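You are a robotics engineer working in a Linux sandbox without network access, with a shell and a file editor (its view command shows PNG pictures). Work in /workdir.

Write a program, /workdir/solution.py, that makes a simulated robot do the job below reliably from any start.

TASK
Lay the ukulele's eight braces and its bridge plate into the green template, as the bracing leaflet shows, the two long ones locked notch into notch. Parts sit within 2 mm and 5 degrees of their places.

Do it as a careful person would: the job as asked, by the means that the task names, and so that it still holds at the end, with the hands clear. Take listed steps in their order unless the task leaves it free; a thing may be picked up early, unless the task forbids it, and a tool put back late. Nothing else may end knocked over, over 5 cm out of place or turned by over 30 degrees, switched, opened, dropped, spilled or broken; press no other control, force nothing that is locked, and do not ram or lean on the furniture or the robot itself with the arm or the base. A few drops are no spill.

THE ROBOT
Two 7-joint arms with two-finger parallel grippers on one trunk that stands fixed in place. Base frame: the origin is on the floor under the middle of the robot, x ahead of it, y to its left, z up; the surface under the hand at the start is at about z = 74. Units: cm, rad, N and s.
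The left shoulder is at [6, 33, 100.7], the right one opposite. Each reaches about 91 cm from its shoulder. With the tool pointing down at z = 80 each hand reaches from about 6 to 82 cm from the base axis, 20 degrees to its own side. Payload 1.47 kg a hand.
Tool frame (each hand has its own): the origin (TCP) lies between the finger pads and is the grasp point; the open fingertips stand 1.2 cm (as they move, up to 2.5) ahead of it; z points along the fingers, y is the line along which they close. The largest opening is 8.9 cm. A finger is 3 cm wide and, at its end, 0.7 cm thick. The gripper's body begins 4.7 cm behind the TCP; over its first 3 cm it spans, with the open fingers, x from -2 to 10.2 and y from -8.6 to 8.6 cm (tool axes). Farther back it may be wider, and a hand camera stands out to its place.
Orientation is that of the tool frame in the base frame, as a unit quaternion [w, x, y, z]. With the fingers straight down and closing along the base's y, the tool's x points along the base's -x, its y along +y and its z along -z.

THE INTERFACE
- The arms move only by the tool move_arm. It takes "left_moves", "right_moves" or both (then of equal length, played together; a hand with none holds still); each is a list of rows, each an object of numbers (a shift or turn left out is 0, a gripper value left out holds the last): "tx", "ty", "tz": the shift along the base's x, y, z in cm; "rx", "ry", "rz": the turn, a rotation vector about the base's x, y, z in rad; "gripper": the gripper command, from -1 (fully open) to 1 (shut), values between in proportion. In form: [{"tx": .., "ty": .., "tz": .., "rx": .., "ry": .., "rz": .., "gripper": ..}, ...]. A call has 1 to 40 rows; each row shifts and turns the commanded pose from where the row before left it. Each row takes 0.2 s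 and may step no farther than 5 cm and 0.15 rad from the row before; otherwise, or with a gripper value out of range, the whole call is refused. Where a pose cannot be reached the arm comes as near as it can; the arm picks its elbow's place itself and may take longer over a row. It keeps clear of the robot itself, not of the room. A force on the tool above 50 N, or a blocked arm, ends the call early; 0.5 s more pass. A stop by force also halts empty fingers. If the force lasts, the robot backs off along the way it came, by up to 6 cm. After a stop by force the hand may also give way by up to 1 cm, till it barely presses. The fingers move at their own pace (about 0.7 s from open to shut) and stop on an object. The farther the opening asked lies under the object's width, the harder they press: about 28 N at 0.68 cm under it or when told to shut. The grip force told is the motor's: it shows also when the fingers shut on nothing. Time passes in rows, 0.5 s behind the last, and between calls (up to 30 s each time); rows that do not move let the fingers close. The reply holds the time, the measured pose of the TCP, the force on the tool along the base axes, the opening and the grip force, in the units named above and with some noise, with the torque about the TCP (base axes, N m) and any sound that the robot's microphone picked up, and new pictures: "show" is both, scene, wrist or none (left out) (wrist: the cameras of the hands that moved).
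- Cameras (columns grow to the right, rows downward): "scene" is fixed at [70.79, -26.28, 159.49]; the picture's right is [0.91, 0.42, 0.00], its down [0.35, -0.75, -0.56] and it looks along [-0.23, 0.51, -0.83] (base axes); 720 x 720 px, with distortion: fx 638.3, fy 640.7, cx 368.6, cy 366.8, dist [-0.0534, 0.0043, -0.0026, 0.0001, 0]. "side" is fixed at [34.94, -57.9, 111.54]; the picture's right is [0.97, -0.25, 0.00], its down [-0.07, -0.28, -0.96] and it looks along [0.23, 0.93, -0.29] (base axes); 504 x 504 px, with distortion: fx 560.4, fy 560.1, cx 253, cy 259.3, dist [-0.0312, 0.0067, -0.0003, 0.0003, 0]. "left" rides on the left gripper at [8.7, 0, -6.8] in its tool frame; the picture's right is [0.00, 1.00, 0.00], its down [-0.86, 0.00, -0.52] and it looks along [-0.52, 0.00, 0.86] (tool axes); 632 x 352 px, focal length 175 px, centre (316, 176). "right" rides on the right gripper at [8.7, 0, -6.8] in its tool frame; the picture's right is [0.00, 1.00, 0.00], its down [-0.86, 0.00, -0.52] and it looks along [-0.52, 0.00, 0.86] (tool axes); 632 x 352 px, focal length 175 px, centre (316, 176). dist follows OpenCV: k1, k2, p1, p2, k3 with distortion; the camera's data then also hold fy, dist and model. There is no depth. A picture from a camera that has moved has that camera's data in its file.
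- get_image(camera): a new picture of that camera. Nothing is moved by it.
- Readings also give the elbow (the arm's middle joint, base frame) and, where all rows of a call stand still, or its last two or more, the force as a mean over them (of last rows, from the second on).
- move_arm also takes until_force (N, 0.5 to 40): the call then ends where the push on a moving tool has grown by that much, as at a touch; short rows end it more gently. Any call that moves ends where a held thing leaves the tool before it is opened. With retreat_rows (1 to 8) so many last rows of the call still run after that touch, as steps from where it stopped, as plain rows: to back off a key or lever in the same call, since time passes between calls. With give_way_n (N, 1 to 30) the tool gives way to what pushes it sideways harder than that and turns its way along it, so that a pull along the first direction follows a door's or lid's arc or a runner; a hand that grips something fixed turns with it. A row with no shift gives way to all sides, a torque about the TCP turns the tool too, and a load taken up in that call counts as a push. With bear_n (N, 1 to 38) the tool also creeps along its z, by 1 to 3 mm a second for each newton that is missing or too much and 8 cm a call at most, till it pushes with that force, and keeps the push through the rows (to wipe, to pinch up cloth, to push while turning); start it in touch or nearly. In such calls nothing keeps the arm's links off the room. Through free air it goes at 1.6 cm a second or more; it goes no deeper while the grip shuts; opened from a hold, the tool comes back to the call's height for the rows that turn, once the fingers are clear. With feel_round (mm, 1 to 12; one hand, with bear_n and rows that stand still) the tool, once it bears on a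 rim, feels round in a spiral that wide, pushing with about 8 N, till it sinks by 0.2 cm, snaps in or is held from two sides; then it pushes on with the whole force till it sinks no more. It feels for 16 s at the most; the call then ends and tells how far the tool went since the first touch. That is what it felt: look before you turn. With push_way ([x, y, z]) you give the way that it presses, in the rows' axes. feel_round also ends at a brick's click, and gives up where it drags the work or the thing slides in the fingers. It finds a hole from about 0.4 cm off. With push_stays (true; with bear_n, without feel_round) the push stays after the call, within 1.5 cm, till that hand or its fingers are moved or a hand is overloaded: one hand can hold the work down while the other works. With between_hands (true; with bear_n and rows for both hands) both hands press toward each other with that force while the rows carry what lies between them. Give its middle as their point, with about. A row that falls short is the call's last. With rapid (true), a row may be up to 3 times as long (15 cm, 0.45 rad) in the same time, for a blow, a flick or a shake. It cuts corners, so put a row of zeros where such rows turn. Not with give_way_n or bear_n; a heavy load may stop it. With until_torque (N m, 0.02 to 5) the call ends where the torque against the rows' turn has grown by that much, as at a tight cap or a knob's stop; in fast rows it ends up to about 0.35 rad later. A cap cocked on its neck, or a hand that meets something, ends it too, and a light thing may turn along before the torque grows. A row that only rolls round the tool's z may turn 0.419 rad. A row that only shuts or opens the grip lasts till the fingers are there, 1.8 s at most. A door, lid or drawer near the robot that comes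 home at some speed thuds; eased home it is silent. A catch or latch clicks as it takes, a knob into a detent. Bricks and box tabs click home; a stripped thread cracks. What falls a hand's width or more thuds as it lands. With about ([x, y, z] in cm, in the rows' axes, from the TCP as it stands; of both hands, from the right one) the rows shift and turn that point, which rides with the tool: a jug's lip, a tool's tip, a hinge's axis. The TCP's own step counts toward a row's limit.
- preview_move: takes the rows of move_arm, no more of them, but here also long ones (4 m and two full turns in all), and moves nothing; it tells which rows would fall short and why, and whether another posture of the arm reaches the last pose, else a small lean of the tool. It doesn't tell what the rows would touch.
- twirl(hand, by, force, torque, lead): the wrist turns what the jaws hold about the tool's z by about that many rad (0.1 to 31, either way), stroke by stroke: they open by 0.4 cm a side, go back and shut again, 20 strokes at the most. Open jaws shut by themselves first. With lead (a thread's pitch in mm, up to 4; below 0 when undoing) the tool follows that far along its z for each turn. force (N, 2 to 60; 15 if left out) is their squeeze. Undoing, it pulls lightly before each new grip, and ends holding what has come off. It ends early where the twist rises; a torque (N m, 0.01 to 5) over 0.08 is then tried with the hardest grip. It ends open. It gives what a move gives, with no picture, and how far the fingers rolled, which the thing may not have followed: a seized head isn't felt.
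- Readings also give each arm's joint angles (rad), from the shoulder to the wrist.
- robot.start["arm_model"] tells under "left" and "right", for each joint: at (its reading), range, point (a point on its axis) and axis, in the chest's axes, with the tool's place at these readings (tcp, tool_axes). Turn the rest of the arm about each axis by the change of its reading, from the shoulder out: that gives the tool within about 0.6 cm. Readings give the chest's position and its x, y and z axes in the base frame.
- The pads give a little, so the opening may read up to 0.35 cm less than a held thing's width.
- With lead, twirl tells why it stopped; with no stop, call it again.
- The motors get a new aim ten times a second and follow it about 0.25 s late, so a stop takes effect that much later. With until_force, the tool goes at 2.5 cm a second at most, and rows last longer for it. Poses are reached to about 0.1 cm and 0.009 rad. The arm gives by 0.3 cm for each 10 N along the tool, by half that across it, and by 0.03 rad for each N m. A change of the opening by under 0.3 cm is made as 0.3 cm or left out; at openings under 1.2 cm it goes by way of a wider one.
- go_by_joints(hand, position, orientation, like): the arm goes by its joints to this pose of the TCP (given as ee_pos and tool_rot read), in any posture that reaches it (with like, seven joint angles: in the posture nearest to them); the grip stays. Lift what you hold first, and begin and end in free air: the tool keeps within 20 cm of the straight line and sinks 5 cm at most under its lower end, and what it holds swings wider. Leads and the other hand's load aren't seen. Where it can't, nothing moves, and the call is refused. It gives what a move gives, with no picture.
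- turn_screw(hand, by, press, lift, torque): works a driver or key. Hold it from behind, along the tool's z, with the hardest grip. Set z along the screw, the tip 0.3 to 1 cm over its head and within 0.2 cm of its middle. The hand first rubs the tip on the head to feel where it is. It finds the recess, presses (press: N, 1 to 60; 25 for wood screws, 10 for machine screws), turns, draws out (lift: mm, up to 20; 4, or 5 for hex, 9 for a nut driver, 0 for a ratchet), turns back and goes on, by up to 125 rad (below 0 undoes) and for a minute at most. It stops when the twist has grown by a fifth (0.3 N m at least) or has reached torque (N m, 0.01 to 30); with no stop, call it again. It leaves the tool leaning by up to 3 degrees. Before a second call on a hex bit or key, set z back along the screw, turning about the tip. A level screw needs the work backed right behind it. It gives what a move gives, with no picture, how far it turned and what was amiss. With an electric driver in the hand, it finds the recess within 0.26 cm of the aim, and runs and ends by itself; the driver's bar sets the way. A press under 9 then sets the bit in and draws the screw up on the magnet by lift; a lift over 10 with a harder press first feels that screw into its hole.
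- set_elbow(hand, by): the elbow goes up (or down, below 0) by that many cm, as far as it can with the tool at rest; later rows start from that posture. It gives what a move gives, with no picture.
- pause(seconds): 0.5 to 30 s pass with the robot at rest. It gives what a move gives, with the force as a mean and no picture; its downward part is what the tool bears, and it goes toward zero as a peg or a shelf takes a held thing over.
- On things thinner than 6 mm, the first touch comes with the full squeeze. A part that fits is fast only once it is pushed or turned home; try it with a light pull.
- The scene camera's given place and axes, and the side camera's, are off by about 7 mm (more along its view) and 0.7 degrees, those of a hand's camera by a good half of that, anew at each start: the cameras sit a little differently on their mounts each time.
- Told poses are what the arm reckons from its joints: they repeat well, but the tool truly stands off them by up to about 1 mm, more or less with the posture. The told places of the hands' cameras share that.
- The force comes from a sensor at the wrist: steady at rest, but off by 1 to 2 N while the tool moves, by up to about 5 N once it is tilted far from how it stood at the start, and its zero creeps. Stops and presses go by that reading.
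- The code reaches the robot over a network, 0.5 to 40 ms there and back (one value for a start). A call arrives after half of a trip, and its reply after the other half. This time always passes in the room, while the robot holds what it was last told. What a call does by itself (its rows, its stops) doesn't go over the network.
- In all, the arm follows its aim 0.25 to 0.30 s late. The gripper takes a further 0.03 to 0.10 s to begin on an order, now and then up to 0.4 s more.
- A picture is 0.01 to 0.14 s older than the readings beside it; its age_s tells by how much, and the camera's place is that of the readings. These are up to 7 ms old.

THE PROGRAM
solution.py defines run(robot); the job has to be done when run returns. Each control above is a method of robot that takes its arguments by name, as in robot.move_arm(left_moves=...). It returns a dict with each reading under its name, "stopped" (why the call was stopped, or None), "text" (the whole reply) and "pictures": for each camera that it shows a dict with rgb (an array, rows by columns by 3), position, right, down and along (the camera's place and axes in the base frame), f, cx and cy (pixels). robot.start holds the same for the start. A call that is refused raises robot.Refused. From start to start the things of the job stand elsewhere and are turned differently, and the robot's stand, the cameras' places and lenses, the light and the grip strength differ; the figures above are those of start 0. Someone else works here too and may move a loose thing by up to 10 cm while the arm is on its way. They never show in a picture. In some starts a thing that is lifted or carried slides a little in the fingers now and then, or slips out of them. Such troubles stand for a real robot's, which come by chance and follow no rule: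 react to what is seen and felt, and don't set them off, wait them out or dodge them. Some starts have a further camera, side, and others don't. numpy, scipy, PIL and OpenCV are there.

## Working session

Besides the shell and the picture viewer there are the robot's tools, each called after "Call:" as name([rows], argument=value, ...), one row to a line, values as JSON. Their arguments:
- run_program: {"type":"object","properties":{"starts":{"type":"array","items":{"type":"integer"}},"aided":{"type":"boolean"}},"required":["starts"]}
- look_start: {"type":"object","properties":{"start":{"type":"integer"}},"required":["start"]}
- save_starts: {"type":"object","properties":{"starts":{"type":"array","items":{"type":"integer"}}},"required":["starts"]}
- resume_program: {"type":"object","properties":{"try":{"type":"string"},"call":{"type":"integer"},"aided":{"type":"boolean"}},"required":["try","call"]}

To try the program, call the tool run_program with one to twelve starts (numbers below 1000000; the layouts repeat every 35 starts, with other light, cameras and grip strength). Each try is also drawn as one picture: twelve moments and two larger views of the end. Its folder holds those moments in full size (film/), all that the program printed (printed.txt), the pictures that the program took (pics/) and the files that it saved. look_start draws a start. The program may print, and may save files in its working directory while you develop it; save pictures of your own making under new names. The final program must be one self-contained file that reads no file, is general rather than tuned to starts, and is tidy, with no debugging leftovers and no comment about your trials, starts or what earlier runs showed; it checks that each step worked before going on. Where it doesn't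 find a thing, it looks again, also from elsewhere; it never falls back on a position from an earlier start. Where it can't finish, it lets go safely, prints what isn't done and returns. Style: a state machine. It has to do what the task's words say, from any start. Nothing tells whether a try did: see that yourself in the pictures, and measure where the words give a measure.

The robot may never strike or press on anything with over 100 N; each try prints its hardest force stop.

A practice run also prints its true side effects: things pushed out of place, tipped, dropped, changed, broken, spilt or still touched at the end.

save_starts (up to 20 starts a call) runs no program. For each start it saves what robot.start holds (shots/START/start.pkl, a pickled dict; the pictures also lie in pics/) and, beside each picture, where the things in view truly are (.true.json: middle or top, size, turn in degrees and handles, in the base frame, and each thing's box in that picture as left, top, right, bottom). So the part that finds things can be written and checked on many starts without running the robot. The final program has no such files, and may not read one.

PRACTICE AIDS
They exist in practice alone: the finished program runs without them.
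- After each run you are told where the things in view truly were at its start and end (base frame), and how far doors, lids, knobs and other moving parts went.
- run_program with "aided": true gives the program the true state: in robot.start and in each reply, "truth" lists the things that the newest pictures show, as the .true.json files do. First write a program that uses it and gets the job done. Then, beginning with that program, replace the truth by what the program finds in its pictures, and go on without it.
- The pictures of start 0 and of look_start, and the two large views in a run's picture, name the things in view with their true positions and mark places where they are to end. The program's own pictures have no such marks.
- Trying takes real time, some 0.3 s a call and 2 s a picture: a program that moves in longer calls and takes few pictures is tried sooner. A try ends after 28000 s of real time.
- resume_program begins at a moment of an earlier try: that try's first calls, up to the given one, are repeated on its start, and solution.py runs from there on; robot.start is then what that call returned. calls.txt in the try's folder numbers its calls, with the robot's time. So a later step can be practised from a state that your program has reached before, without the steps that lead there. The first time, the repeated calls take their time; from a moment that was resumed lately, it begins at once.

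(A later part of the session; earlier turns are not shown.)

```bash
cd /workdir && cat build.sh && wc -l src/* && cat src/a_head.py src/b_model.py
```

```text
#!/bin/sh
cd /workdir; cat src/[a-c]_*.py src/d_view.py src/[e-k]_*.py src/dev_log.py $1 > solution.py; python3 -c "import solution"
    40 src/a_head.py
   157 src/b_model.py
   193 src/c_arm.py
   218 src/d_view.py
    86 src/dev_log.py
   281 src/e_parts.py
    97 src/f_room.py
   308 src/g_plan.py
   614 src/h_job.py
    22 src/x_drag.py
    22 src/x_ins.py
    17 src/x_probe.py
    30 src/x_survey.py
  2085 total
"""Lays the ukulele's braces and bridge plate into the green template."""
from collections import Counter
from copy import copy
from dataclasses import dataclass, replace
from functools import lru_cache, partial
from itertools import product

import cv2
import numpy as np
from scipy.spatial.transform import Rotation

rad = np.radians
UP = np.array([0.0, 0.0, 1.0])
DOWN = np.diag([-1.0, 1.0, -1.0])


def turn(vector):
    return Rotation.from_rotvec(vector).as_matrix()


def turn_of(matrix):
    return Rotation.from_matrix(matrix).as_rotvec()


def about_z(angle):
    return turn([0.0, 0.0, angle])


def wrap(angle, period=2 * np.pi):
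    return (angle + period / 2) % period - period / 2


def unit(angle):
    return np.array([np.cos(angle), np.sin(angle)])


def at(xy, z):
    return np.array([xy[0], xy[1], z], float)


# ---------------------------------------------------------------- the kit
# Template frame: origin where the two long slots cross, v toward the neck, heights from its top.

SLOT_DEPTH = 0.38
SLOT_PLAY = 0.05               # on each side of a part
TEMPLATE_OVER_TABLE = 2.26
BOARD_OVER_TABLE = 1.6
BOARD = (-13.9, 13.9, -20.05, 17.7, 3.0)     # u from, to; v from, to; corner radius
# The template's edge: its distance from the origin every 10 degrees, from the neck round to the tail.
TEMPLATE_EDGE = (15.9, 16.0, 16.3, 15.9, 14.4, 11.9, 9.5, 8.3, 8.0, 8.2, 9.0, 10.7, 13.5, 16.1, 17.7, 18.4, 18.6, 18.5, 18.3)
NOTCH_AT = -2.0                # along a cross brace, from its middle


@dataclass(frozen=True)
class Kind:
    name: str
    length: float
    width: float
    height: float
    end_height: float
    scallop: float             # length of each carved end
    grip_height: float         # of the fingertips over the part's underside
    short_side: float = 0.0    # of the trapezoid plate, which lies toward its +y
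    notch: str = ""
    toppled: "Kind" = None     # the brace that this is, lying on its side with its top toward +y

    @property
    def standing(self):
        return self.toppled or self

    @property
    def handed(self):
        """Whether a half turn makes a difference."""
        return bool(self.notch or self.short_side or self.toppled)

    def top(self, s):
        rise = np.clip((self.length / 2 - np.abs(s)) / self.scallop, 0, 1)
        return self.end_height + (self.height - self.end_height) * rise ** 2

    def corners(self, play=0.0):
        a, b = self.length / 2 + play, self.width / 2 + play
        if self.short_side:
            return np.array([[-a - 1.4 * play, -b], [a + 1.4 * play, -b],
                             [self.short_side / 2 + 0.4 * play, b], [-self.short_side / 2 - 0.4 * play, b]])
        return np.array([[-a, -b], [a, -b], [a, b], [-a, b]])


LOWER = Kind("lower cross brace", 21.0, 0.7, 1.5, 0.35, 3.5, 0.5, notch="top")
UPPER = Kind("upper cross brace", 21.0, 0.7, 1.5, 0.35, 3.5, 0.5, notch="under")
NECK = Kind("neck brace", 10.4, 1.4, 0.8, 0.45, 3.0, 0.33)
TRANSVERSE = Kind("transverse bar", 15.8, 0.9, 1.6, 0.4, 3.5, 0.5)
PLATE = Kind("bridge plate", 10.8, 2.4, 0.4, 0.4, 1.0, 0.0, short_side=6.0)
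LONG_TONE = Kind("long tone bar", 14.0, 0.6, 1.3, 0.4, 3.2, 0.5)
SHORT_TONE = Kind("short tone bar", 10.0, 0.6, 1.2, 0.4, 3.2, 0.5)
FINGER = Kind("finger brace", 3.6, 0.6, 1.0, 0.45, 1.35, 0.42)
REST = Kind("plate rest", 5.4, 4.0, 0.8, 0.8, 1.0, 0.0)


@lru_cache(None)
def postures(kind):
    """A part standing, and on its side if it can lie so."""
    if kind is PLATE:
        return (kind,)
    return kind, Kind(kind.name, kind.length, kind.height, kind.width, kind.width, kind.scallop, 0.1, toppled=kind)


@dataclass(frozen=True)
class Slot:
    kind: Kind
    u: float
    v: float
    angle: float
    side: int = 1              # the wall, along the part's y, that the part is laid against

    def corners(self):
        return self.kind.corners(SLOT_PLAY) @ about_z(self.angle)[:2, :2].T + [self.u, self.v]


SLOTS = (                      # in the leaflet's order
    Slot(LOWER, 1.414, -1.414, rad(-45), side=-1),
    Slot(UPPER, -1.414, -1.414, rad(225)),
    Slot(NECK, 0.0, 13.66, 0.0),
    Slot(TRANSVERSE, 0.0, 10.96, 0.0),
    Slot(PLATE, 0.0, -5.786, 0.0),
    Slot(LONG_TONE, -0.4, -10.97, rad(-14)),
    Slot(SHORT_TONE, -0.6, -14.37, rad(-14)),
    Slot(FINGER, 7.43, -3.79, rad(225)),
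    Slot(FINGER, -7.43, -3.79, rad(-45)),
)


@dataclass
class Frame:
    """A place and axes in the base frame."""
    origin: np.ndarray
    axes: np.ndarray

    @staticmethod
    def level(xy, z, yaw):
        return Frame(at(xy, z), about_z(yaw))

    @property
    def yaw(self):
        return float(np.arctan2(self.axes[1, 0], self.axes[0, 0]))

    def out(self, points):
        return points @ self.axes.T + self.origin

    def into(self, points):
        return (points - self.origin) @ self.axes

    def then(self, inner):
        return Frame(self.out(inner.origin), self.axes @ inner.axes)

    def relative(self, other):
        return Frame(self.into(other.origin), self.axes.T @ other.axes)

    def inverse(self):
        return Frame(-self.origin @ self.axes, self.axes.T)

    def nudged(self, six):
        return self.then(Frame(np.array(six[:3], float), turn(six[3:])))

    def half_turned(self):
        return self.nudged([0, 0, 0, 0, 0, np.pi])


def rim(corners, spacing, margin=0.0):
    """Points along a polygon's sides, with the outward normals there."""
    points, normals = [], []
    for a, b in zip(corners, np.roll(corners, -1, axis=0)):
        length = np.linalg.norm(b - a)
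        d = (b - a) / length
        s = np.linspace(margin, length - margin, max(3, int(length / spacing)))
        points.append(a + s[:, None] * d)
        normals.append(np.tile([d[1], -d[0]], (len(s), 1)))
    return np.vstack(points), np.vstack(normals)


def outside(corners, points):
    """Distance of points outside a convex polygon (less at its corners, below 0 within)."""
    d = np.roll(corners, -1, axis=0) - corners
    normals = np.stack([d[:, 1], -d[:, 0]], 1) / np.linalg.norm(d, axis=1)[:, None]
    return (points[..., :2] @ normals.T - np.sum(corners * normals, 1)).max(-1)


def outside_board(template, points):
    u0, u1, v0, v1, radius = BOARD
    q = template.into(points)[..., :2] - [(u0 + u1) / 2, (v0 + v1) / 2]
    q = np.abs(q) - [(u1 - u0) / 2 - radius, (v1 - v0) / 2 - radius]
    return np.linalg.norm(np.maximum(q, 0), axis=-1) + np.minimum(q.max(-1), 0) - radius


def flat(points, z=0.0):
    return np.concatenate([points, np.broadcast_to(np.asarray(z, float), points.shape[:-1])[..., None]], -1)
```

```bash
cd /workdir && cat src/c_arm.py src/d_view.py
```

```text
# ---------------------------------------------------------------- the arms

SHOULDER = {"left": np.array([6.0, 33.0, 100.7]), "right": np.array([6.0, -33.0, 100.7])}
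WRIST_MIDDLE = -np.pi          # tool yaw less the arm's heading, with the last joint at zero
WRIST_RANGE = rad(155)
CAMERA_ON_TOOL = np.array([8.7, 0.0, -6.8])
GIVE = 0.03                    # cm for each N along the tool
ARM_REACH = 64.0               # shoulder to wrist joint, not quite stretched


def heading(hand, p):
    return np.arctan2(p[1] - SHOULDER[hand][1], p[0] - SHOULDER[hand][0])


def wound(hand, p, yaw):
    """The same yaw, in the winding that the last joint allows at p."""
    middle = heading(hand, p) + WRIST_MIDDLE
    return middle + wrap(yaw - middle)


def attitude(yaw, tilt=(0.0, 0.0)):
    """Tool axes for a yaw and a lean (about the tool's x and y) off straight down."""
    return about_z(yaw) @ DOWN @ turn([tilt[0], tilt[1], 0.0])


def yaw_and_tilt(axes):
    lean = np.cross(-UP, axes[:, 2])
    lean *= np.arccos(np.clip(-axes[2, 2], -1, 1)) / max(np.linalg.norm(lean), 1e-9)
    upright = turn(-lean) @ axes
    return np.arctan2(-upright[1, 0], -upright[0, 0]), (upright.T @ lean)[:2]


def pose_of(frame):
    return (frame.origin, *yaw_and_tilt(frame.axes))


def between(a, b, t):
    """The pose at that share of the way from a to b. The lean changes evenly in the base's axes."""
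    p, yaw = (u + t * (v - u) for u, v in zip(a[:2], b[:2]))
    leans = [attitude(pose[1])[:, :2] @ pose[2] for pose in (a, b)]
    return p, yaw, (leans[0] + t * (leans[1] - leans[0])) @ attitude(yaw)[:, :2]


def in_reach(hand, p, yaw, tilt=(0.0, 0.0), slack=0.0):
    if abs(wrap(yaw - heading(hand, p) - WRIST_MIDDLE)) > WRIST_RANGE:
        return False
    axis = attitude(yaw, tilt)[:, 2]
    flange = p - 24.7 * axis - SHOULDER[hand]
    across = flange - (flange @ axis) * axis
    wrist = flange - 7.6 * across / np.linalg.norm(across)
    span = np.linalg.norm(wrist)
    if not 28.0 < span < ARM_REACH + slack:
        return False
    rise = np.arcsin(wrist[2] / span) + np.arccos(min(1.0, (span ** 2 - 346) / (59.5 * span)))
    return np.cos(rise) > -0.2                   # the upper arm does not lean far back


def grip_for(opening):
    return float(np.clip(1.0 - opening / 4.44, -1.0, 1.0))


def tip_ahead(opening):
    """How far the fingertips stand ahead of the TCP."""
    return float(np.interp(opening, [0, 1.1, 1.8, 2.6, 4.4, 8.9], [2.43, 2.50, 2.53, 2.51, 2.36, 1.22]))


class Slipped(Exception):
    """The held part has left the fingers."""


class Arm:
    """One arm, moved to absolute poses. Keeps track of the commanded pose."""

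    def __init__(self, robot, hand):
        self.robot, self.hand = robot, hand
        self.held = None               # the part in the fingers, in the tool frame
        self.camera_error = np.zeros(6)
        self.white_balance = np.ones(3, np.float32)
        self.read(robot.start)
        self.resync()

    def read(self, reply):
        self.reply = reply
        w, x, y, z = reply[self.hand + "_tool_rot"]
        self.R = Rotation.from_quat([x, y, z, w]).as_matrix()
        self.p = np.array(reply[self.hand + "_ee_pos"], float)
        self.force = np.array(reply.get(self.hand + "_mean force", reply[self.hand + "_ft_force"]), float)
        self.opening = reply[self.hand + "_opening"]
        self.joints = np.array(reply[self.hand + "_joint angles"], float)

    def resync(self):
        """Takes the measured pose as the commanded one."""
        yaw, self.tilt = yaw_and_tilt(self.R)
        self.aim, self.yaw = self.p.copy(), wound(self.hand, self.p, yaw)

    @property
    def frame(self):
        return Frame(self.p, self.R)

    @property
    def pose(self):
        return self.aim, self.yaw, self.tilt

    def rows(self, p, yaw, tilt, step):
        swing = np.hypot(yaw - self.yaw, np.linalg.norm(attitude(yaw, tilt)[:, 2] - attitude(self.yaw, self.tilt)[:, 2]))
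        n = max(1, int(np.ceil(max(np.linalg.norm(p - self.aim) / step, swing / 0.12))))
        while True:
            axes = [attitude(*between(self.pose, (p, yaw, tilt), t)[1:]) for t in np.linspace(0, 1, n + 1)]
            turns = [turn_of(b @ a.T) for a, b in zip(axes, axes[1:])]
            if np.linalg.norm(turns, axis=1).max() < 0.145:
                break
            n += 1
        keys = ("tx", "ty", "tz", "rx", "ry", "rz")
        rows = [dict(zip(keys, map(float, np.r_[(p - self.aim) / n, by]))) for by in turns]
        self.aim, self.yaw, self.tilt = p, yaw, tilt
        return rows

    def send(self, rows, **options):
        """Plays the rows. False where the move was stopped on its way."""
        for first in range(0, len(rows), 40):
            last = first + 40 >= len(rows)
            extra = {k: v for k, v in options.items() if last or k != "show"}
            self.read(self.robot.move_arm(**{self.hand + "_moves": rows[first:first + 40]}, **extra))
            if self.held and (self.opening < 0.2 or "left the tool" in (self.reply["stopped"] or "")):
                self.resync()
                raise Slipped
            if self.reply["stopped"] or "out of reach" in self.reply["text"]:
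                aim = self.pose
                self.resync()
                if "on the row's line" in self.reply["text"]:
                    way = np.array([rows[0][key] for key in ("tx", "ty", "tz")])
                    self.aim, self.yaw, self.tilt = aim[0] + way * (way @ (self.p - aim[0])) / (way @ way), *aim[1:]
                    if "bear_n" in options:
                        self.aim[2] = self.p[2]
                return False
        if "bear_n" in options:
            self.aim[2] = self.p[2] - GIVE * options["bear_n"]
        return True

    def off_aim(self):
        """How far the tool stands from its commanded pose, as the shift of a point 12 cm out."""
        return max(np.linalg.norm(self.p - self.aim), 12 * np.linalg.norm(turn_of(self.R.T @ attitude(self.yaw, self.tilt))))

    def move(self, *poses, step=4.0, opening=None, rest=0, **options):
        """Goes through poses (position, yaw, tilt); what a pose leaves out stays."""
        rows = []
        for pose in poses:
            p, yaw, tilt = (tuple(pose) + (None, None))[:3]
            p = np.array(p, float)
            rows += self.rows(p, self.yaw if yaw is None else wound(self.hand, p, yaw),
                              self.tilt if tilt is None else np.array(tilt, float), step)
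        rows += [{} for _ in range(rest)]
        if opening is not None:
            rows[0]["gripper"] = grip_for(opening)
        return self.send(rows, **options)

    def shift(self, by, **options):
        return self.move((self.aim + by,), **options)

    def set_opening(self, opening, **options):
        return self.send([{"gripper": grip_for(opening)}, {}], **options)

    def let_go(self, gap):
        width, self.held = max(self.held.kind.width, self.opening), None
        self.set_opening(width + 2 * gap)

    def back_off(self, by):
        return self.shift(-by * self.R[:, 2], step=2.5)

    def feel(self, way, force=2.5, step=0.12, **options):
        """Moves slowly that way. True if it met something."""
        return not self.shift(way, step=step, until_force=force, **options)

    def askew(self):
        return abs(self.joints[2]) > 0.25

    def set_posture(self, p, yaw, tilt=(0.0, 0.0)):
        """Goes to a pose by the joints, with the elbow upright and the wrist unwound."""
        side = 1.0 if self.hand == "right" else -1.0
        twist = wrap(yaw - heading(self.hand, p) - WRIST_MIDDLE)
        like = [side * heading(self.hand, p), 0.1, 0.0, 1.9, 0.0, 1.1, -side * twist]
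        x, y, z, w = Rotation.from_matrix(attitude(yaw, tilt)).as_quat()
        try:
            self.read(self.robot.go_by_joints(hand=self.hand, position=[float(v) for v in p],
                                              orientation=[float(v) for v in (w, x, y, z)],
                                              like=[float(v) for v in like]))
        except self.robot.Refused:
            return
        self.aim, self.yaw, self.tilt = np.array(p, float), wound(self.hand, p, yaw), np.array(tilt, float)
        if self.off_aim() > 0.3:
            self.resync()


# ---------------------------------------------------------------- pictures

def sample(image, pixels):
    pixels = np.asarray(pixels, np.float32)
    return cv2.remap(image, pixels[..., 0], pixels[..., 1], cv2.INTER_LINEAR, borderMode=cv2.BORDER_CONSTANT)


class View:
    """A picture of a hand's camera, with the pose that it was taken from."""

    def __init__(self, arm):
        picture = arm.reply["pictures"][arm.hand]
        self.arm = arm
        self.raw = np.asarray(picture["rgb"])
        self.f = picture["f"]
        self.centre = np.array([picture["cx"], picture["cy"]]) - 0.5
        u, _, vt = np.linalg.svd(np.stack([picture["right"], picture["down"], picture["along"]], 1))
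        self.told = Frame(np.array(picture["position"], float), u @ vt)
        self.tool = arm.frame
        self.clear = self.past_fingers(arm.opening)

    @property
    def camera(self):
        return self.told.nudged(self.arm.camera_error)

    @property
    def rgb(self):
        gains = self.arm.white_balance
        return np.minimum(self.raw.astype(np.float32) * gains, 255 * gains.min())

    def project(self, points, camera=None):
        q = (camera or self.camera).into(points)
        return self.f * q[..., :2] / np.maximum(q[..., 2:], 0.05) + self.centre

    def past_fingers(self, opening):
        """1 where the hand itself is not in the way."""
        clear = np.ones(self.raw.shape[:2], np.uint8)
        tip, half = tip_ahead(opening), opening / 2
        pieces = ([(1.6, half, tip), (1.6, half + 0.8, tip), (1.7, half, tip - 4.5), (1.7, half + 1.0, tip - 4.5)],
                  [(1.7, half, tip - 1.1), (1.7, half + 1.5, tip - 1.1), (2.1, half, tip - 4.5), (2.1, half + 2, tip - 4.2)],
                  [(2.1, half + 2.0, tip - 3.6), (2.1, half, tip - 3.6), (2.1, 0.5, -4.7), (2.1, 5.6 + 0.4 * half, -4.7)])
        for side in (-1, 1):
            for piece in pieces:
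                points = np.array([(x * sign, y * side, z) for x, y, z in piece for sign in (-1, 1)])
                hull = cv2.convexHull(self.project(self.tool.out(points)).round().astype(np.int32))
                cv2.fillConvexPoly(clear, hull, 0)
        clear[305:] = 0
        clear[[0, -1]] = clear[:, [0, -1]] = 0
        return cv2.erode(clear, np.ones((5, 5), np.uint8)).astype(np.float32)

    def covered(self, points):
        """1 where the convex body with these corners covers the picture."""
        q = self.camera.into(points)
        near, far = q[q[:, 2] < 1.0], q[q[:, 2] >= 1.0]
        cuts = [a + (far - a) * ((1.0 - a[2]) / (far[:, 2:] - a[2])) for a in near]
        mask = np.zeros(self.clear.shape, np.uint8)
        if len(far):
            pixels = self.project(self.camera.out(np.vstack([far, *cuts])))
            cv2.fillConvexPoly(mask, cv2.convexHull(pixels.round().astype(np.int32)), 1)
        return mask

    def without(self, parts):
        """The same view, less what these parts hide."""
        view = copy(self)
        for part in parts:
            view.clear = view.clear * (1 - cv2.dilate(self.covered(part.points()), np.ones((7, 7), np.uint8)))
        return view

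    def sees(self, pixels):
        return sample(self.clear, pixels) > 0.99


class Plan:
    """A grid on a level plane, onto which views are laid."""

    def __init__(self, x0, x1, y0, y1, z, cell):
        self.corner, self.cell = np.array([x0, y0]), cell
        self.points = flat(np.stack(np.meshgrid(np.arange(x0, x1, cell), np.arange(y0, y1, cell)), -1), z)

    def place(self, pixels):
        return self.corner + np.asarray(pixels) * self.cell

    def paint(self, views):
        """Colours from the nearest view that sees each cell, and where any does."""
        colours = np.zeros(self.points.shape, np.float32)
        nearest = np.full(self.points.shape[:2], np.inf)
        for view in views:
            pixels = view.project(self.points)
            way = self.points - view.camera.origin
            cost = np.linalg.norm(way, axis=-1) + np.linalg.norm(way[..., :2], axis=-1)
            better = view.sees(pixels) & (cost < nearest)
            colours[better] = sample(view.rgb, pixels)[better]
            nearest[better] = cost[better]
        return colours, np.isfinite(nearest)


def hues(rgb):
    """Red over green and green over blue, as logarithms: both 0 on the grey table."""
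    r, g, b = np.moveaxis(np.log(rgb + 6.0), -1, 0)
    return r - g, g - b


def edge_steps(image, pixels, normals, reach):
    """Where along each normal the image falls most steeply, and by how much."""
    t = np.arange(-reach - 1, reach + 1.01, 0.25)
    along = normals[:, ::-1] * [-1, 1]
    lines = pixels[:, None] + t[None, :, None] * normals[:, None]
    profile = sum(sample(image, lines + s * along[:, None]) for s in (-0.7, 0, 0.7)) / 3
    fall, t = profile[:, :-4] - profile[:, 4:], t[2:-2]
    best = np.argmax(fall[:, 2:-2], 1) + 2
    steepest = fall[np.arange(len(pixels)), best]
    weight = np.clip(fall - 0.4 * steepest[:, None], 0, None) * (np.abs(t - t[best][:, None]) <= 1.5)
    return (weight * t).sum(1) / (weight.sum(1) + 1e-9), steepest


def picture_normals(view, points, normals, tangents):
    """Pixels of edge points, the edges' normals in the picture, and pixels per cm along these."""
    pixels = view.project(points)
    along = view.project(points + 0.01 * tangents) - pixels
    across = (view.project(points + 0.01 * normals) - pixels) / 0.01
    n = along[:, ::-1] * [1, -1] / (np.linalg.norm(along, axis=1)[:, None] + 1e-12)
    scale = np.sum(n * across, 1)
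    return pixels, n * np.where(scale < 0, -1, 1)[:, None], np.abs(scale)


def solve(residuals, x, spread, tolerance, rounds=3):
    """Robust least squares, with each unknown held near 0 by its spread."""
    for _ in range(rounds):
        r = residuals(x)
        jacobian = np.stack([(residuals(x + 1e-5 * e) - r) / 1e-5 for e in np.eye(len(x))], 1)
        weight = 1 / (tolerance ** 2 + r ** 2)
        x = x - np.linalg.solve(jacobian.T @ (jacobian * weight[:, None]) + np.diag(spread ** -2.0),
                                jacobian.T @ (weight * r) + x / spread ** 2)
    return x


# ---------------------------------------------------------------- finding the template

def find_template(view, z, yaws=rad(np.arange(-180, 180, 2.0))):
    """Rough pose of the template, by the pattern of its slots; None if it is not in the view."""
    plan = Plan(20, 100, -30, 70, z, 0.25)
    colours, seen = plan.paint([view])
    green = (np.clip(-hues(colours)[0], -0.4, 0.7) * seen).astype(np.float32)
    best = (0.15, None)
    for yaw in yaws:
        slots = np.zeros((145, 145), np.uint8)
        for slot in SLOTS:
            corners = slot.corners() @ about_z(yaw)[:2, :2].T / plan.cell + 72
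            cv2.fillConvexPoly(slots, (corners * 16).round().astype(np.int32), 1, shift=4)
        around = cv2.dilate(slots, np.ones((5, 5), np.uint8)) - slots
        pattern = (around / around.sum() - slots / slots.sum()).astype(np.float32)
        _, score, _, where = cv2.minMaxLoc(cv2.matchTemplate(green, pattern, cv2.TM_CCORR))
        if score > best[0]:
            best = (score, Frame.level(plan.place(np.add(where, 72)), z, yaw))
    return best[1]


def slot_edges(view, template, slots, reach):
    """The edges of the slots' pale floors in a view: template points, pixels found, normals."""
    points, normals, spans = [], [], []
    for slot in slots:
        corners = slot.corners()
        p, n = rim(corners, 0.2, 0.15)
        alone = np.all([outside(other.corners(), p) > 0.45 for other in SLOTS if other is not slot], 0)
        points.append(p[alone])
        normals.append(n[alone])
        spans.append(np.ptp(corners @ n[alone].T, axis=0))
    p, n, span = flat(np.vstack(points)), flat(np.vstack(normals)), np.concatenate(spans)
    way = p - template.into(view.camera.origin)
    slope = np.sum(way * n, 1) / -way[:, 2]
    p[slope > 0, 2] = -0.33                      # on a far side the floor ends at the wall's foot
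    pixels, m, scale = picture_normals(view, template.out(p), n @ template.axes.T, np.cross(UP, n) @ template.axes.T)
    offset, step = edge_steps(view.rgb[..., 0], pixels, m, reach)
    found = view.sees(pixels[None])[0] & (step > 8) & ((span - 0.33 * np.abs(slope)) * scale > 2.5)
    found &= np.linalg.norm(way[:, :2], axis=1) < -1.6 * way[:, 2]
    return p[found], (pixels + offset[:, None] * m)[found], m[found]


def fit_template(view, template, slots, spread, reaches):
    """The template as it appears in one view, and the edge points that agree with it."""
    x = np.zeros(7)
    for reach in reaches:
        p, q, m = slot_edges(view, template.nudged(x[:6]), slots, reach)

        def residuals(x):
            return np.sum((view.project(template.nudged(x[:6]).out(p)) - q) * m, 1) + x[6]

        x = solve(residuals, x, np.r_[spread, 0.3], reach / 4)
    good = np.abs(residuals(x)) < 0.7
    return template.nudged(x[:6]), (p[good], q[good], m[good])


def calibrate(views, template, spread):
    """Fits one camera's mounting and the template's pose to the views; None if they disagree."""
    arm, edges = views[0].arm, []
    for view in views:
        rough = find_template(view, template.origin[2], template.yaw + rad(np.arange(-4, 4.1)))
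        if rough is not None:
            found = fit_template(view, rough, SLOTS, [0.3, 0.3, 0.5, 0.02, 0.02, 0.02], (3, 3, 2, 2, 1.5))[1]
            if len(found[0]) > 150:
                edges.append((view, *found))
    if 2 * len(edges) < len(views):
        return None

    def residuals(x):
        frame = template.nudged(x[6:12])
        return np.concatenate([np.sum((view.project(frame.out(p), view.told.nudged(x[:6])) - q) * m, 1)
                               for view, p, q, m in edges]) + x[12]

    x = np.zeros(13)
    for tolerance in (5.0, 1.0):
        x = solve(residuals, x, np.r_[[0.5] * 3, [0.012] * 3, spread, 0.3], tolerance)
    if np.median(np.abs(residuals(x))) > 0.7:
        return None
    arm.camera_error = x[:6]
    return template.nudged(x[6:12])
```

```bash
cd /workdir && cat src/e_parts.py src/f_room.py
```

```text
# ---------------------------------------------------------------- finding the parts

@lru_cache(None)
def edges_of(kind):
    """Points on a part's edges: places, tangents, and the normals of the two faces that meet there."""
    if kind.short_side or kind is REST:
        shape, depths, axes = kind.corners(), (0.0, kind.height), np.eye(3)
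    else:
        s = kind.length / 2 - kind.scallop * np.linspace(0, 1, 4)
        s = np.r_[s, -s[::-1]]
        shape = np.vstack([[[s[-1], 0], [s[0], 0]], np.stack([s, kind.standing.top(s)], 1)])
        depths, axes = (-kind.width / 2, kind.width / 2), np.eye(3)[[0, 2, 1]]
        if kind.toppled:
            shape, depths, axes = shape - [0.0, kind.width / 2], (0.0, kind.height), np.eye(3)
    p, n = rim(shape, 0.22, 0.1)
    pieces = [(flat(p, depth), np.cross(UP, flat(n)), flat(n), np.tile(UP * side, (len(p), 1)))
              for depth, side in zip(depths, (-1, 1))]
    sides = flat(np.roll(shape, -1, axis=0) - shape)
    normals = np.cross(sides, UP) / np.linalg.norm(sides, axis=1)[:, None]
    for share in np.linspace(0.25, 0.75, 6):
        pieces.append((flat(shape, depths[0] + share * (depths[1] - depths[0])), np.tile(UP, (len(shape), 1)),
                       normals, np.roll(normals, 1, axis=0)))
    return tuple(np.vstack(column) @ axes for column in zip(*pieces))


@dataclass(eq=False)
class Part:
    """A thing as seen. Its frame has the origin in the middle of the underside and x along it."""
    kind: Kind
    frame: Frame
    score: float = 0.0         # the share of its outline that the picture bears out
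    ends: tuple = (None, None)  # the same for each end, where in view
    notch_known: bool = False
    stray: bool = False        # fallen where it may not lie flat on the table

    def certainty(self, ends_needed):
        ends = sorted((end for end in self.ends if end is not None), reverse=True)
        ends += [0.0] * (ends_needed - len(ends))
        return self.score * (0.5 + 0.5 * min(ends, default=1.0))

    @property
    def middle(self):
        return self.frame.out(UP * self.kind.height / 2)

    def points(self):
        return self.frame.out(edges_of(self.kind)[0])

    def distance(self, points):
        """How far points are from the part; below 0 within it."""
        x, y, z = np.moveaxis(self.frame.into(points), -1, 0)
        if self.kind is REST:
            beside = np.maximum(np.abs(np.abs(x) - 2.0) - 0.7, np.abs(y) - REST.width / 2)
        else:
            beside = outside(self.kind.corners(), np.stack([x, y], -1))
        return np.maximum(beside, np.maximum(z - self.kind.top(x), -z))

    def half_turned(self):
        return replace(self, frame=self.frame.half_turned())


def tint(view, kind):
    """High on the part, 0 on the table and below 0 on the template, in light and in shade."""
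    r, g, b = np.moveaxis(view.rgb, -1, 0)
    return (1.5 * (r - 1.6 * g + 0.6 * b) if kind is PLATE else r - b) / (r + b + 25)


def outline(view, part, top_face):
    """The part's outline in a view, or that of its top face: its own points, their pixels, the
    outward normals there, and which points lie against the background."""
    p, tangents, n1, n2 = edges_of(part.kind)
    way = part.frame.into(view.camera.origin) - p
    way /= np.linalg.norm(way, axis=1)[:, None]
    facing1, facing2 = np.sum(way * n1, 1) > 0, np.sum(way * n2, 1) > 0
    keep = outer = facing1 != facing2
    away = n1 + n2
    if top_face:
        up1, up2 = n1 @ part.frame.axes[2] > 0.6, n2 @ part.frame.axes[2] > 0.6
        keep = (up1 != up2) & np.where(up1, facing1, facing2)
        away = np.where(outer[:, None], away, np.where(up1[:, None], n2, n1))
    keep = keep & (np.abs(np.sum(way * tangents, 1)) < 0.93) & (np.sum(n1 * n2, 1) < 0.7)
    turned = part.frame.axes.T
    pixels, m, _ = picture_normals(view, part.frame.out(p[keep]), away[keep] @ turned, tangents[keep] @ turned)
    return p[keep], pixels, m, outer[keep]


def fit_outline(views, masks, part, spread, reaches, top_face):
    """Moves a part's model onto its coloured outline, or onto the rim of its bright top face."""
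    colours = [tint(view, part.kind) for view in views]
    bleed = 0.0 if top_face else 0.7             # pixels by which colour runs over an edge
    x = np.zeros(7)
    for reach in reaches:
        guess, edges = replace(part, frame=part.frame.nudged(x[:6])), []
        for view, colour, mask in zip(views, colours, masks):
            p, pixels, m, outer = outline(view, guess, top_face)
            if not len(p):
                continue
            image = view.rgb[..., 0] if top_face else colour
            offset, step = edge_steps(image, pixels + bleed * m, m, reach)
            found = pixels + (offset[:, None] + bleed) * m
            within, beyond = (sample(image, (found + d * m)[None])[0] for d in (-1.5, 2.0))
            if top_face:
                plain = (beyond < 0.85 * within) & (sample(colour, (found - 1.5 * m)[None])[0] > 0.02)
            else:
                plain = (step > 0.02) & (within > 0.06) & (beyond < 0.6 * within)
            seen = view.sees(pixels[None])[0] & (sample(mask, (pixels + 1.5 * m)[None])[0] > 0.99)
            edges.append((view, p[seen], found[seen], m[seen], plain[seen]))
        if sum(len(edge[1]) for edge in edges) < 10:
            return replace(part, score=0.0)
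        plain = np.concatenate([edge[4] for edge in edges])

        def residuals(x):
            frame = part.frame.nudged(x[:6])
            return plain * (bleed + x[6] + np.concatenate([np.sum((view.project(frame.out(p)) - q) * m, 1)
                                                           for view, p, q, m, _ in edges]))

        x = solve(residuals, x, np.r_[spread, 0.15], reach / 3)
    along = np.concatenate([edge[1][:, 0] for edge in edges]) / (part.kind.length / 2)
    tip = 0.7 if part.kind is PLATE else 0.995
    agrees = plain & (np.abs(residuals(x)) < np.where(np.abs(along) > tip, 2.0, 1.1))
    ends = [float(agrees[where].mean()) if where.sum() > 1 else None for where in (along > tip, along < -tip)]
    score = agrees.mean() * min(1.0, 1.8 - abs(x[6]))
    return replace(part, frame=part.frame.nudged(x[:6]), score=float(score), ends=tuple(ends))


def fit_part(views, part, spread, reaches, masks=None):
    """The better of the fits by brightness and by colour. spread is in the part's own axes."""
    masks = masks or [view.clear for view in views]
    fit = fit_outline(views, masks, part, spread, reaches, part.kind is not PLATE)
    if part.kind is PLATE or fit.certainty(0) > 0.8:
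        return fit
    return max(fit, fit_outline(views, masks, part, spread, reaches, False), key=lambda one: one.certainty(0))


ON_A_LEVEL = np.array([0.5, 0.5, 1e-4, 1e-5, 1e-5, 0.1])


def blobs(view, mask, z):
    """Wood-coloured patches within the mask: (reddish, middle, yaw, length) of each."""
    x, y, height = view.camera.origin - z * UP
    plan = Plan(x - 1.4 * height, x + 1.4 * height, y - 1.4 * height, y + 1.4 * height, z, 0.125)
    pixels = view.project(plan.points)
    seen = sample(mask, pixels) > 0.99
    colours = cv2.GaussianBlur(sample(view.rgb, pixels), (0, 0), 1.0)
    red, yellow = hues(colours)
    bright = cv2.morphologyEx(np.log(colours[..., 0] + 6), cv2.MORPH_TOPHAT, np.ones((17, 17), np.uint8))
    plate = seen & (red > 0.15) & (yellow < 0.5 * red)
    plate = cv2.morphologyEx(plate.astype(np.uint8), cv2.MORPH_OPEN, np.ones((4, 4), np.uint8))
    wood = ((yellow > 0.18) & (red + yellow > 0.3)) | ((bright > 0.25) & (yellow > 0.06))
    wood &= seen & (yellow < 0.9) & (cv2.dilate(plate, np.ones((19, 19), np.uint8)) == 0)
    tops = cv2.morphologyEx((wood & (bright > 0.25)).astype(np.uint8), cv2.MORPH_CLOSE, np.ones((3, 3), np.uint8))
    for reddish, patches in ((True, plate), (False, wood.astype(np.uint8)), (False, tops)):
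        for contour in cv2.findContours(patches, cv2.RETR_EXTERNAL, cv2.CHAIN_APPROX_NONE)[0]:
            middle, size, angle = cv2.minAreaRect(contour)
            yaw = rad(angle) + (np.pi / 2 if size[1] > size[0] else 0)
            if cv2.contourArea(contour) * plan.cell ** 2 > 0.8:
                yield reddish, plan.place(middle), yaw, max(size) * plan.cell


def notch_side(view, part, notch):
    """Evidence, in a view from the side, for a notch toward the part's -x (above 0) or +x (below 0)."""
    line, image = np.array([0.0, 0.0, part.kind.height]), np.log(view.rgb[..., 0] + 6)
    if notch == "under":
        side = np.sign(part.frame.into(view.camera.origin)[1])
        line, image = np.array([0.0, side * part.kind.width / 2, 0.4]), 5 * tint(view, part.kind)
    along = np.arange(-1.2, 1.21, 0.1)
    pixels = view.project(part.frame.out(line + np.add.outer([NOTCH_AT, -NOTCH_AT], along)[..., None] * [1, 0, 0]))
    if not view.sees(pixels).all():
        return 0.0
    values = sample(image, pixels)
    beside = np.minimum(values[:, along < -0.65].mean(1), values[:, along > 0.65].mean(1))
    dips = beside - np.sort(values[:, np.abs(along) < 0.45])[:, :4].mean(1)
    return float(max(dips[0], 0) - max(dips[1], 0))


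def overlap(a, b):
    """Whether two parts, seen from above, claim the same ground."""
    def spine(part):
        return part.frame.out(np.linspace(-0.45, 0.45, 40)[:, None] * [part.kind.length, 0, 0])
    return min(outside(one.kind.corners(), one.frame.into(spine(other))).min() for one, other in ((a, b), (b, a))) < 0.1


def rest_under(view, plate):
    """Whether the pale bars of the rest stick out from under the plate."""
    bars = np.array([(x, y, 0.0) for x in np.linspace(-3.2, 3.2, 33) for y in (-1.65, 1.65)])
    yellow = hues(sample(view.rgb, view.project(plate.frame.out(bars))[None])[0])[1]
    return (yellow > 0.17).mean() > 0.15


def ways_round(kind):
    """The yaws at which a part's outline differs."""
    return (0.0, np.pi) if kind.short_side or kind.toppled else (0.0,)


def find_parts(views, room, kinds):
    """The parts that lie flat on the table, as far as the views show them."""
    found = []
    for view in views:
        mask, here = room.table_mask(view), []
        for reddish, middle, yaw, length in blobs(view, mask, room.table + 0.6):
            if any(part.certainty(2) > 0.85 and part.distance(at(middle, room.table + 0.2)) < 1.0 for part in here):
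                continue
            for kind in kinds:
                if reddish != (kind is PLATE) or not -1.0 - 1.5 * reddish < length - kind.length < 1.6:
                    continue
                for z, way in product((0.0, REST.height)[:1 + reddish], ways_round(kind)):
                    guess = Part(kind, Frame.level(middle, room.table + z, yaw + way))
                    part = fit_part([view], guess, ON_A_LEVEL, (5, 3, 2), [mask])
                    if not reddish or rest_under(view, part) == (z > 0):
                        here.append(part)
        found += [(part.certainty(2) - 0.01 * np.linalg.norm((part.middle - view.camera.origin)[:2]), part)
                  for part in here if part.certainty(2) > (0.55 if part.kind is PLATE else 0.72)]
    parts = []
    for _, part in sorted(found, key=lambda entry: -entry[0]):
        if not any(overlap(part, other) for other in parts):
            parts.append(part)
    return parts



def without_marks(view, template):
    """The same view, less the template's pale slots and the pale band round it."""
    marks = np.zeros(view.clear.shape, np.uint8)
    for slot in SLOTS:
        marks |= view.covered(template.out(np.vstack([flat(slot.corners(), z) for z in (0.0, -SLOT_DEPTH)])))
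    radii = np.r_[TEMPLATE_EDGE, TEMPLATE_EDGE[-2::-1]]
    edge = radii[:, None] * unit(rad(np.arange(90, 451, 10))).T
    for a, b in zip(edge, edge[1:]):
        out = (b - a)[::-1] * [1, -1] / np.linalg.norm(b - a)
        marks |= view.covered(template.out(flat(np.array([a - 0.1 * out, b - 0.1 * out, a + 0.7 * out, b + 0.7 * out]), -0.3)))
    view = copy(view)
    view.clear = view.clear * (1 - cv2.dilate(marks, np.ones((4, 4), np.uint8)))
    return view


def unexplained(view, room, kind, things):
    """The same view, less all that is known to be there and could be taken for such a part."""
    view = view.without(things)
    view.clear = room.table_mask(view, and_board=True)
    return view if kind is PLATE else without_marks(view, room.template)


def likely_places(views, kind, place, reach, heights):
    """Scores and level frames on a part's top at which the views agree on a strip of its colour."""
    x, y, cell = *place[:2], 0.15
    size, found = int(kind.length / cell / 2) + 12, []
    for z in heights:
        plan, votes = Plan(x - reach, x + reach, y - reach, y + reach, z, cell), 0.0
        for view in views:
            pixels = view.project(plan.points)
            colours = cv2.GaussianBlur(sample(view.rgb, pixels), (0, 0), 0.7)
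            red, yellow = hues(colours)
            bright = cv2.morphologyEx(np.log(colours[..., 1] + 6), cv2.MORPH_TOPHAT, np.ones((23, 23), np.uint8))
            fits = (red > 0.15) & (yellow < 0.5 * red) if kind is PLATE else (bright > 0.18) & (yellow > 0.12)
            votes = votes + view.sees(pixels) * (fits - 0.3)
        votes = np.pad(votes / len(views), size).astype(np.float32)
        for yaw in np.arange(0, np.pi, 0.5 / kind.length):
            pattern = np.zeros((2 * size + 1, 2 * size + 1), np.float32)
            for length, value in ((kind.length + 3, -0.5), (kind.length, 1.0)):
                corners = replace(kind, length=length, short_side=0.0).corners() @ about_z(yaw)[:2, :2].T / cell + size
                cv2.fillConvexPoly(pattern, (corners * 16).round().astype(np.int32), value, shift=4)
            _, score, _, where = cv2.minMaxLoc(cv2.matchTemplate(votes, pattern / np.float32((pattern > 0).sum()), cv2.TM_CCORR))
            found.append((score, Frame.level(plan.place(where), z, yaw)))
    best = []
    for score, frame in sorted(found, key=lambda entry: -entry[0]):
        if score > 0.1 and all(np.linalg.norm(frame.origin - other.origin) > 0.5
                               or abs(wrap(frame.yaw - other.yaw, np.pi)) > 0.3 for _, other in best):
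            best.append((score, frame))
    return best[:4]


def find_stray(views, room, kind, place, things):
    """A part near that place that may lie at a slant, on the board or on other parts; None if unseen."""
    views, fits = [unexplained(view, room, kind, things) for view in views], []
    for _, top in likely_places(views, kind, place, 9.0 + kind.length / 2, room.table + np.arange(0.6, 4.5, 0.6)):
        for posture in postures(kind):
            for way in ways_round(posture):
                guess = Part(posture, top.nudged([0, 0, -posture.height, 0, 0, way]))
                fits.append(fit_part(views, guess, np.array([0.5, 0.5, 0.6, 0.1, 0.12, 0.1]), (8, 5, 3, 2, 2)))
    best = max(fits, key=lambda part: part.certainty(1), default=None)
    return replace(best, stray=True) if best and best.certainty(1) > 0.45 else None

# ---------------------------------------------------------------- the room

LEAFLET = (12.4, 21.0, 26.5)   # how far its top leans back, half its width, its height


def find_leaflet(views, template, z):
    """The middle of the leaflet's foot, by the contrast along its white border; None if unseen."""
    back, half, height = LEAFLET
    rise = np.array([back, 0.0, height]) / np.hypot(back, height)
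    border = [(np.array([0.0, y, 0.0]), rise, np.array([-1.0, 0, 0])) for y in np.linspace(1 - half, half - 1, 8)]
    for side, s in product((np.array([0.0, -1, 0]), np.array([0.0, 1, 0])), np.linspace(0.7, 12.0, 8)):
        border.append((s * rise + half * side, -side, side))
    whites = [np.log(view.rgb.min(-1) + 6) for view in views]
    colourful = [np.log(view.rgb.max(-1) + 6) - white for view, white in zip(views, whites)]

    def search(feet, yaws, gap):
        marks = np.vstack([[p + gap * inward, p + gap * outward, p + 1.2 * outward] for p, inward, outward in border])
        places, best = feet.points.reshape(-1, 1, 3), (0.05, None)
        for yaw in yaws:
            total = weight = 0.0
            for view, white, colour in zip(views, whites, colourful):
                pixels = view.project(places + marks @ about_z(yaw).T)
                shape = (len(places), len(border), 3)
                seen = view.sees(pixels).reshape(shape).all(-1)
                grey = sample(colour, pixels).reshape(shape).max(-1) < 0.2
                values = sample(white, pixels).reshape(shape)
                total = total + np.clip(values[..., 0] - values[..., 1:].max(-1), -0.3, 0.3) * seen * grey
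                weight = weight + seen
            foot, right, left = (total / np.maximum(weight, 1)).reshape(-1, 3, 8).mean(2).T
            score = (foot + right + left + np.minimum(right, left)) / 4
            if score.max() > best[0]:
                best = (score.max(), Frame(places[score.argmax(), 0], about_z(yaw)))
        return best[1]

    x, y, _ = template.origin
    rough = search(Plan(x + 12, x + 22, y - 20, y + 15, z, 0.4), rad(np.arange(-4, 4.1, 2)), 0.5)
    if rough is None:
        return None
    x, y, _ = rough.origin
    return search(Plan(x - 1, x + 1, y - 1, y + 1, z, 0.1), rough.yaw + rad(np.arange(-2, 2.1, 0.5)), 0.2) or rough


def find_wall(view, template, z):
    """The y at which the grey table ends at the wall; None if the view does not show it."""
    x, y, _ = template.origin
    plan = Plan(x - 25, x + 25, y + 20, y + 50, z, 0.25)
    colours, seen = plan.paint([view])
    rows = np.flatnonzero(seen.mean(1) > 0.7)
    warm = np.array([np.percentile(sum(hues(colours[row][seen[row]])), 20) for row in rows])
    steps = [np.median(warm[i:i + 12]) + warm[i] - np.median(warm[i - 12:i]) - warm[i - 1]
             for i in range(12, len(warm) - 5)]
    if not steps or max(steps) < 0.1:
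        return None
    return float(plan.place([0, rows[12 + int(np.argmax(steps))]])[1])


@dataclass
class Room:
    """The fixed things round the job."""
    template: Frame
    wall: float                # y of the table's edge at the wall on the left
    leaflet: Frame
    shunned: tuple = ()        # grasps that did not work
    sunk: float = 0.0          # how far fingertips that feel their way may be planned below the board's top

    @property
    def table(self):
        return self.template.origin[2] - TEMPLATE_OVER_TABLE

    def table_mask(self, view, and_board=False):
        """1 where a view shows the table, and not the hand, the leaflet, the walls or the board."""
        u0, u1, v0, v1, radius = BOARD
        ring = np.array([unit(a) for a in rad(np.arange(0, 360, 15) + 0.01)])
        ring = ring * (radius + 0.1) + np.where(ring > 0, [u1 - radius, v1 - radius], [u0 + radius, v0 + radius])
        board = np.vstack([flat(ring, z - TEMPLATE_OVER_TABLE) for z in (0.0, BOARD_OVER_TABLE)])
        back, half, height = LEAFLET
        leaflet = np.array([(x, y, z) for x, z in ((-0.3, 0), (back, height + 0.5), (back + 8, 0))
                            for y in (-half - 0.4, half + 0.4)])
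        table = np.array([(x, y, self.table) for x in (22.0, 96.0) for y in (self.wall - 90, self.wall - 0.2)])
        hidden = view.covered(self.leaflet.out(leaflet))
        if not and_board:
            hidden |= view.covered(self.template.out(board))
        return view.clear * view.covered(table) * (1 - hidden)

    def clearance(self, points, things):
        """The least distance of the points from the board, the wall, the leaflet and the things."""
        beside, over = outside_board(self.template, points), points[..., 2] - self.table + self.sunk
        x, y, z = np.moveaxis(self.leaflet.into(points), -1, 0)
        back, half, height = LEAFLET
        face = (z * back - x * height) / np.hypot(back, height)
        gaps = [np.maximum(beside, over - BOARD_OVER_TABLE),
                np.maximum(beside + 0.6, over - TEMPLATE_OVER_TABLE),
                self.wall + 0.35 - points[..., 1],
                np.maximum(np.maximum(face, np.abs(y) - half), z - height) - 0.4]
        return float(min(gap.min() for gap in gaps + [thing.distance(points) for thing in things]))
```

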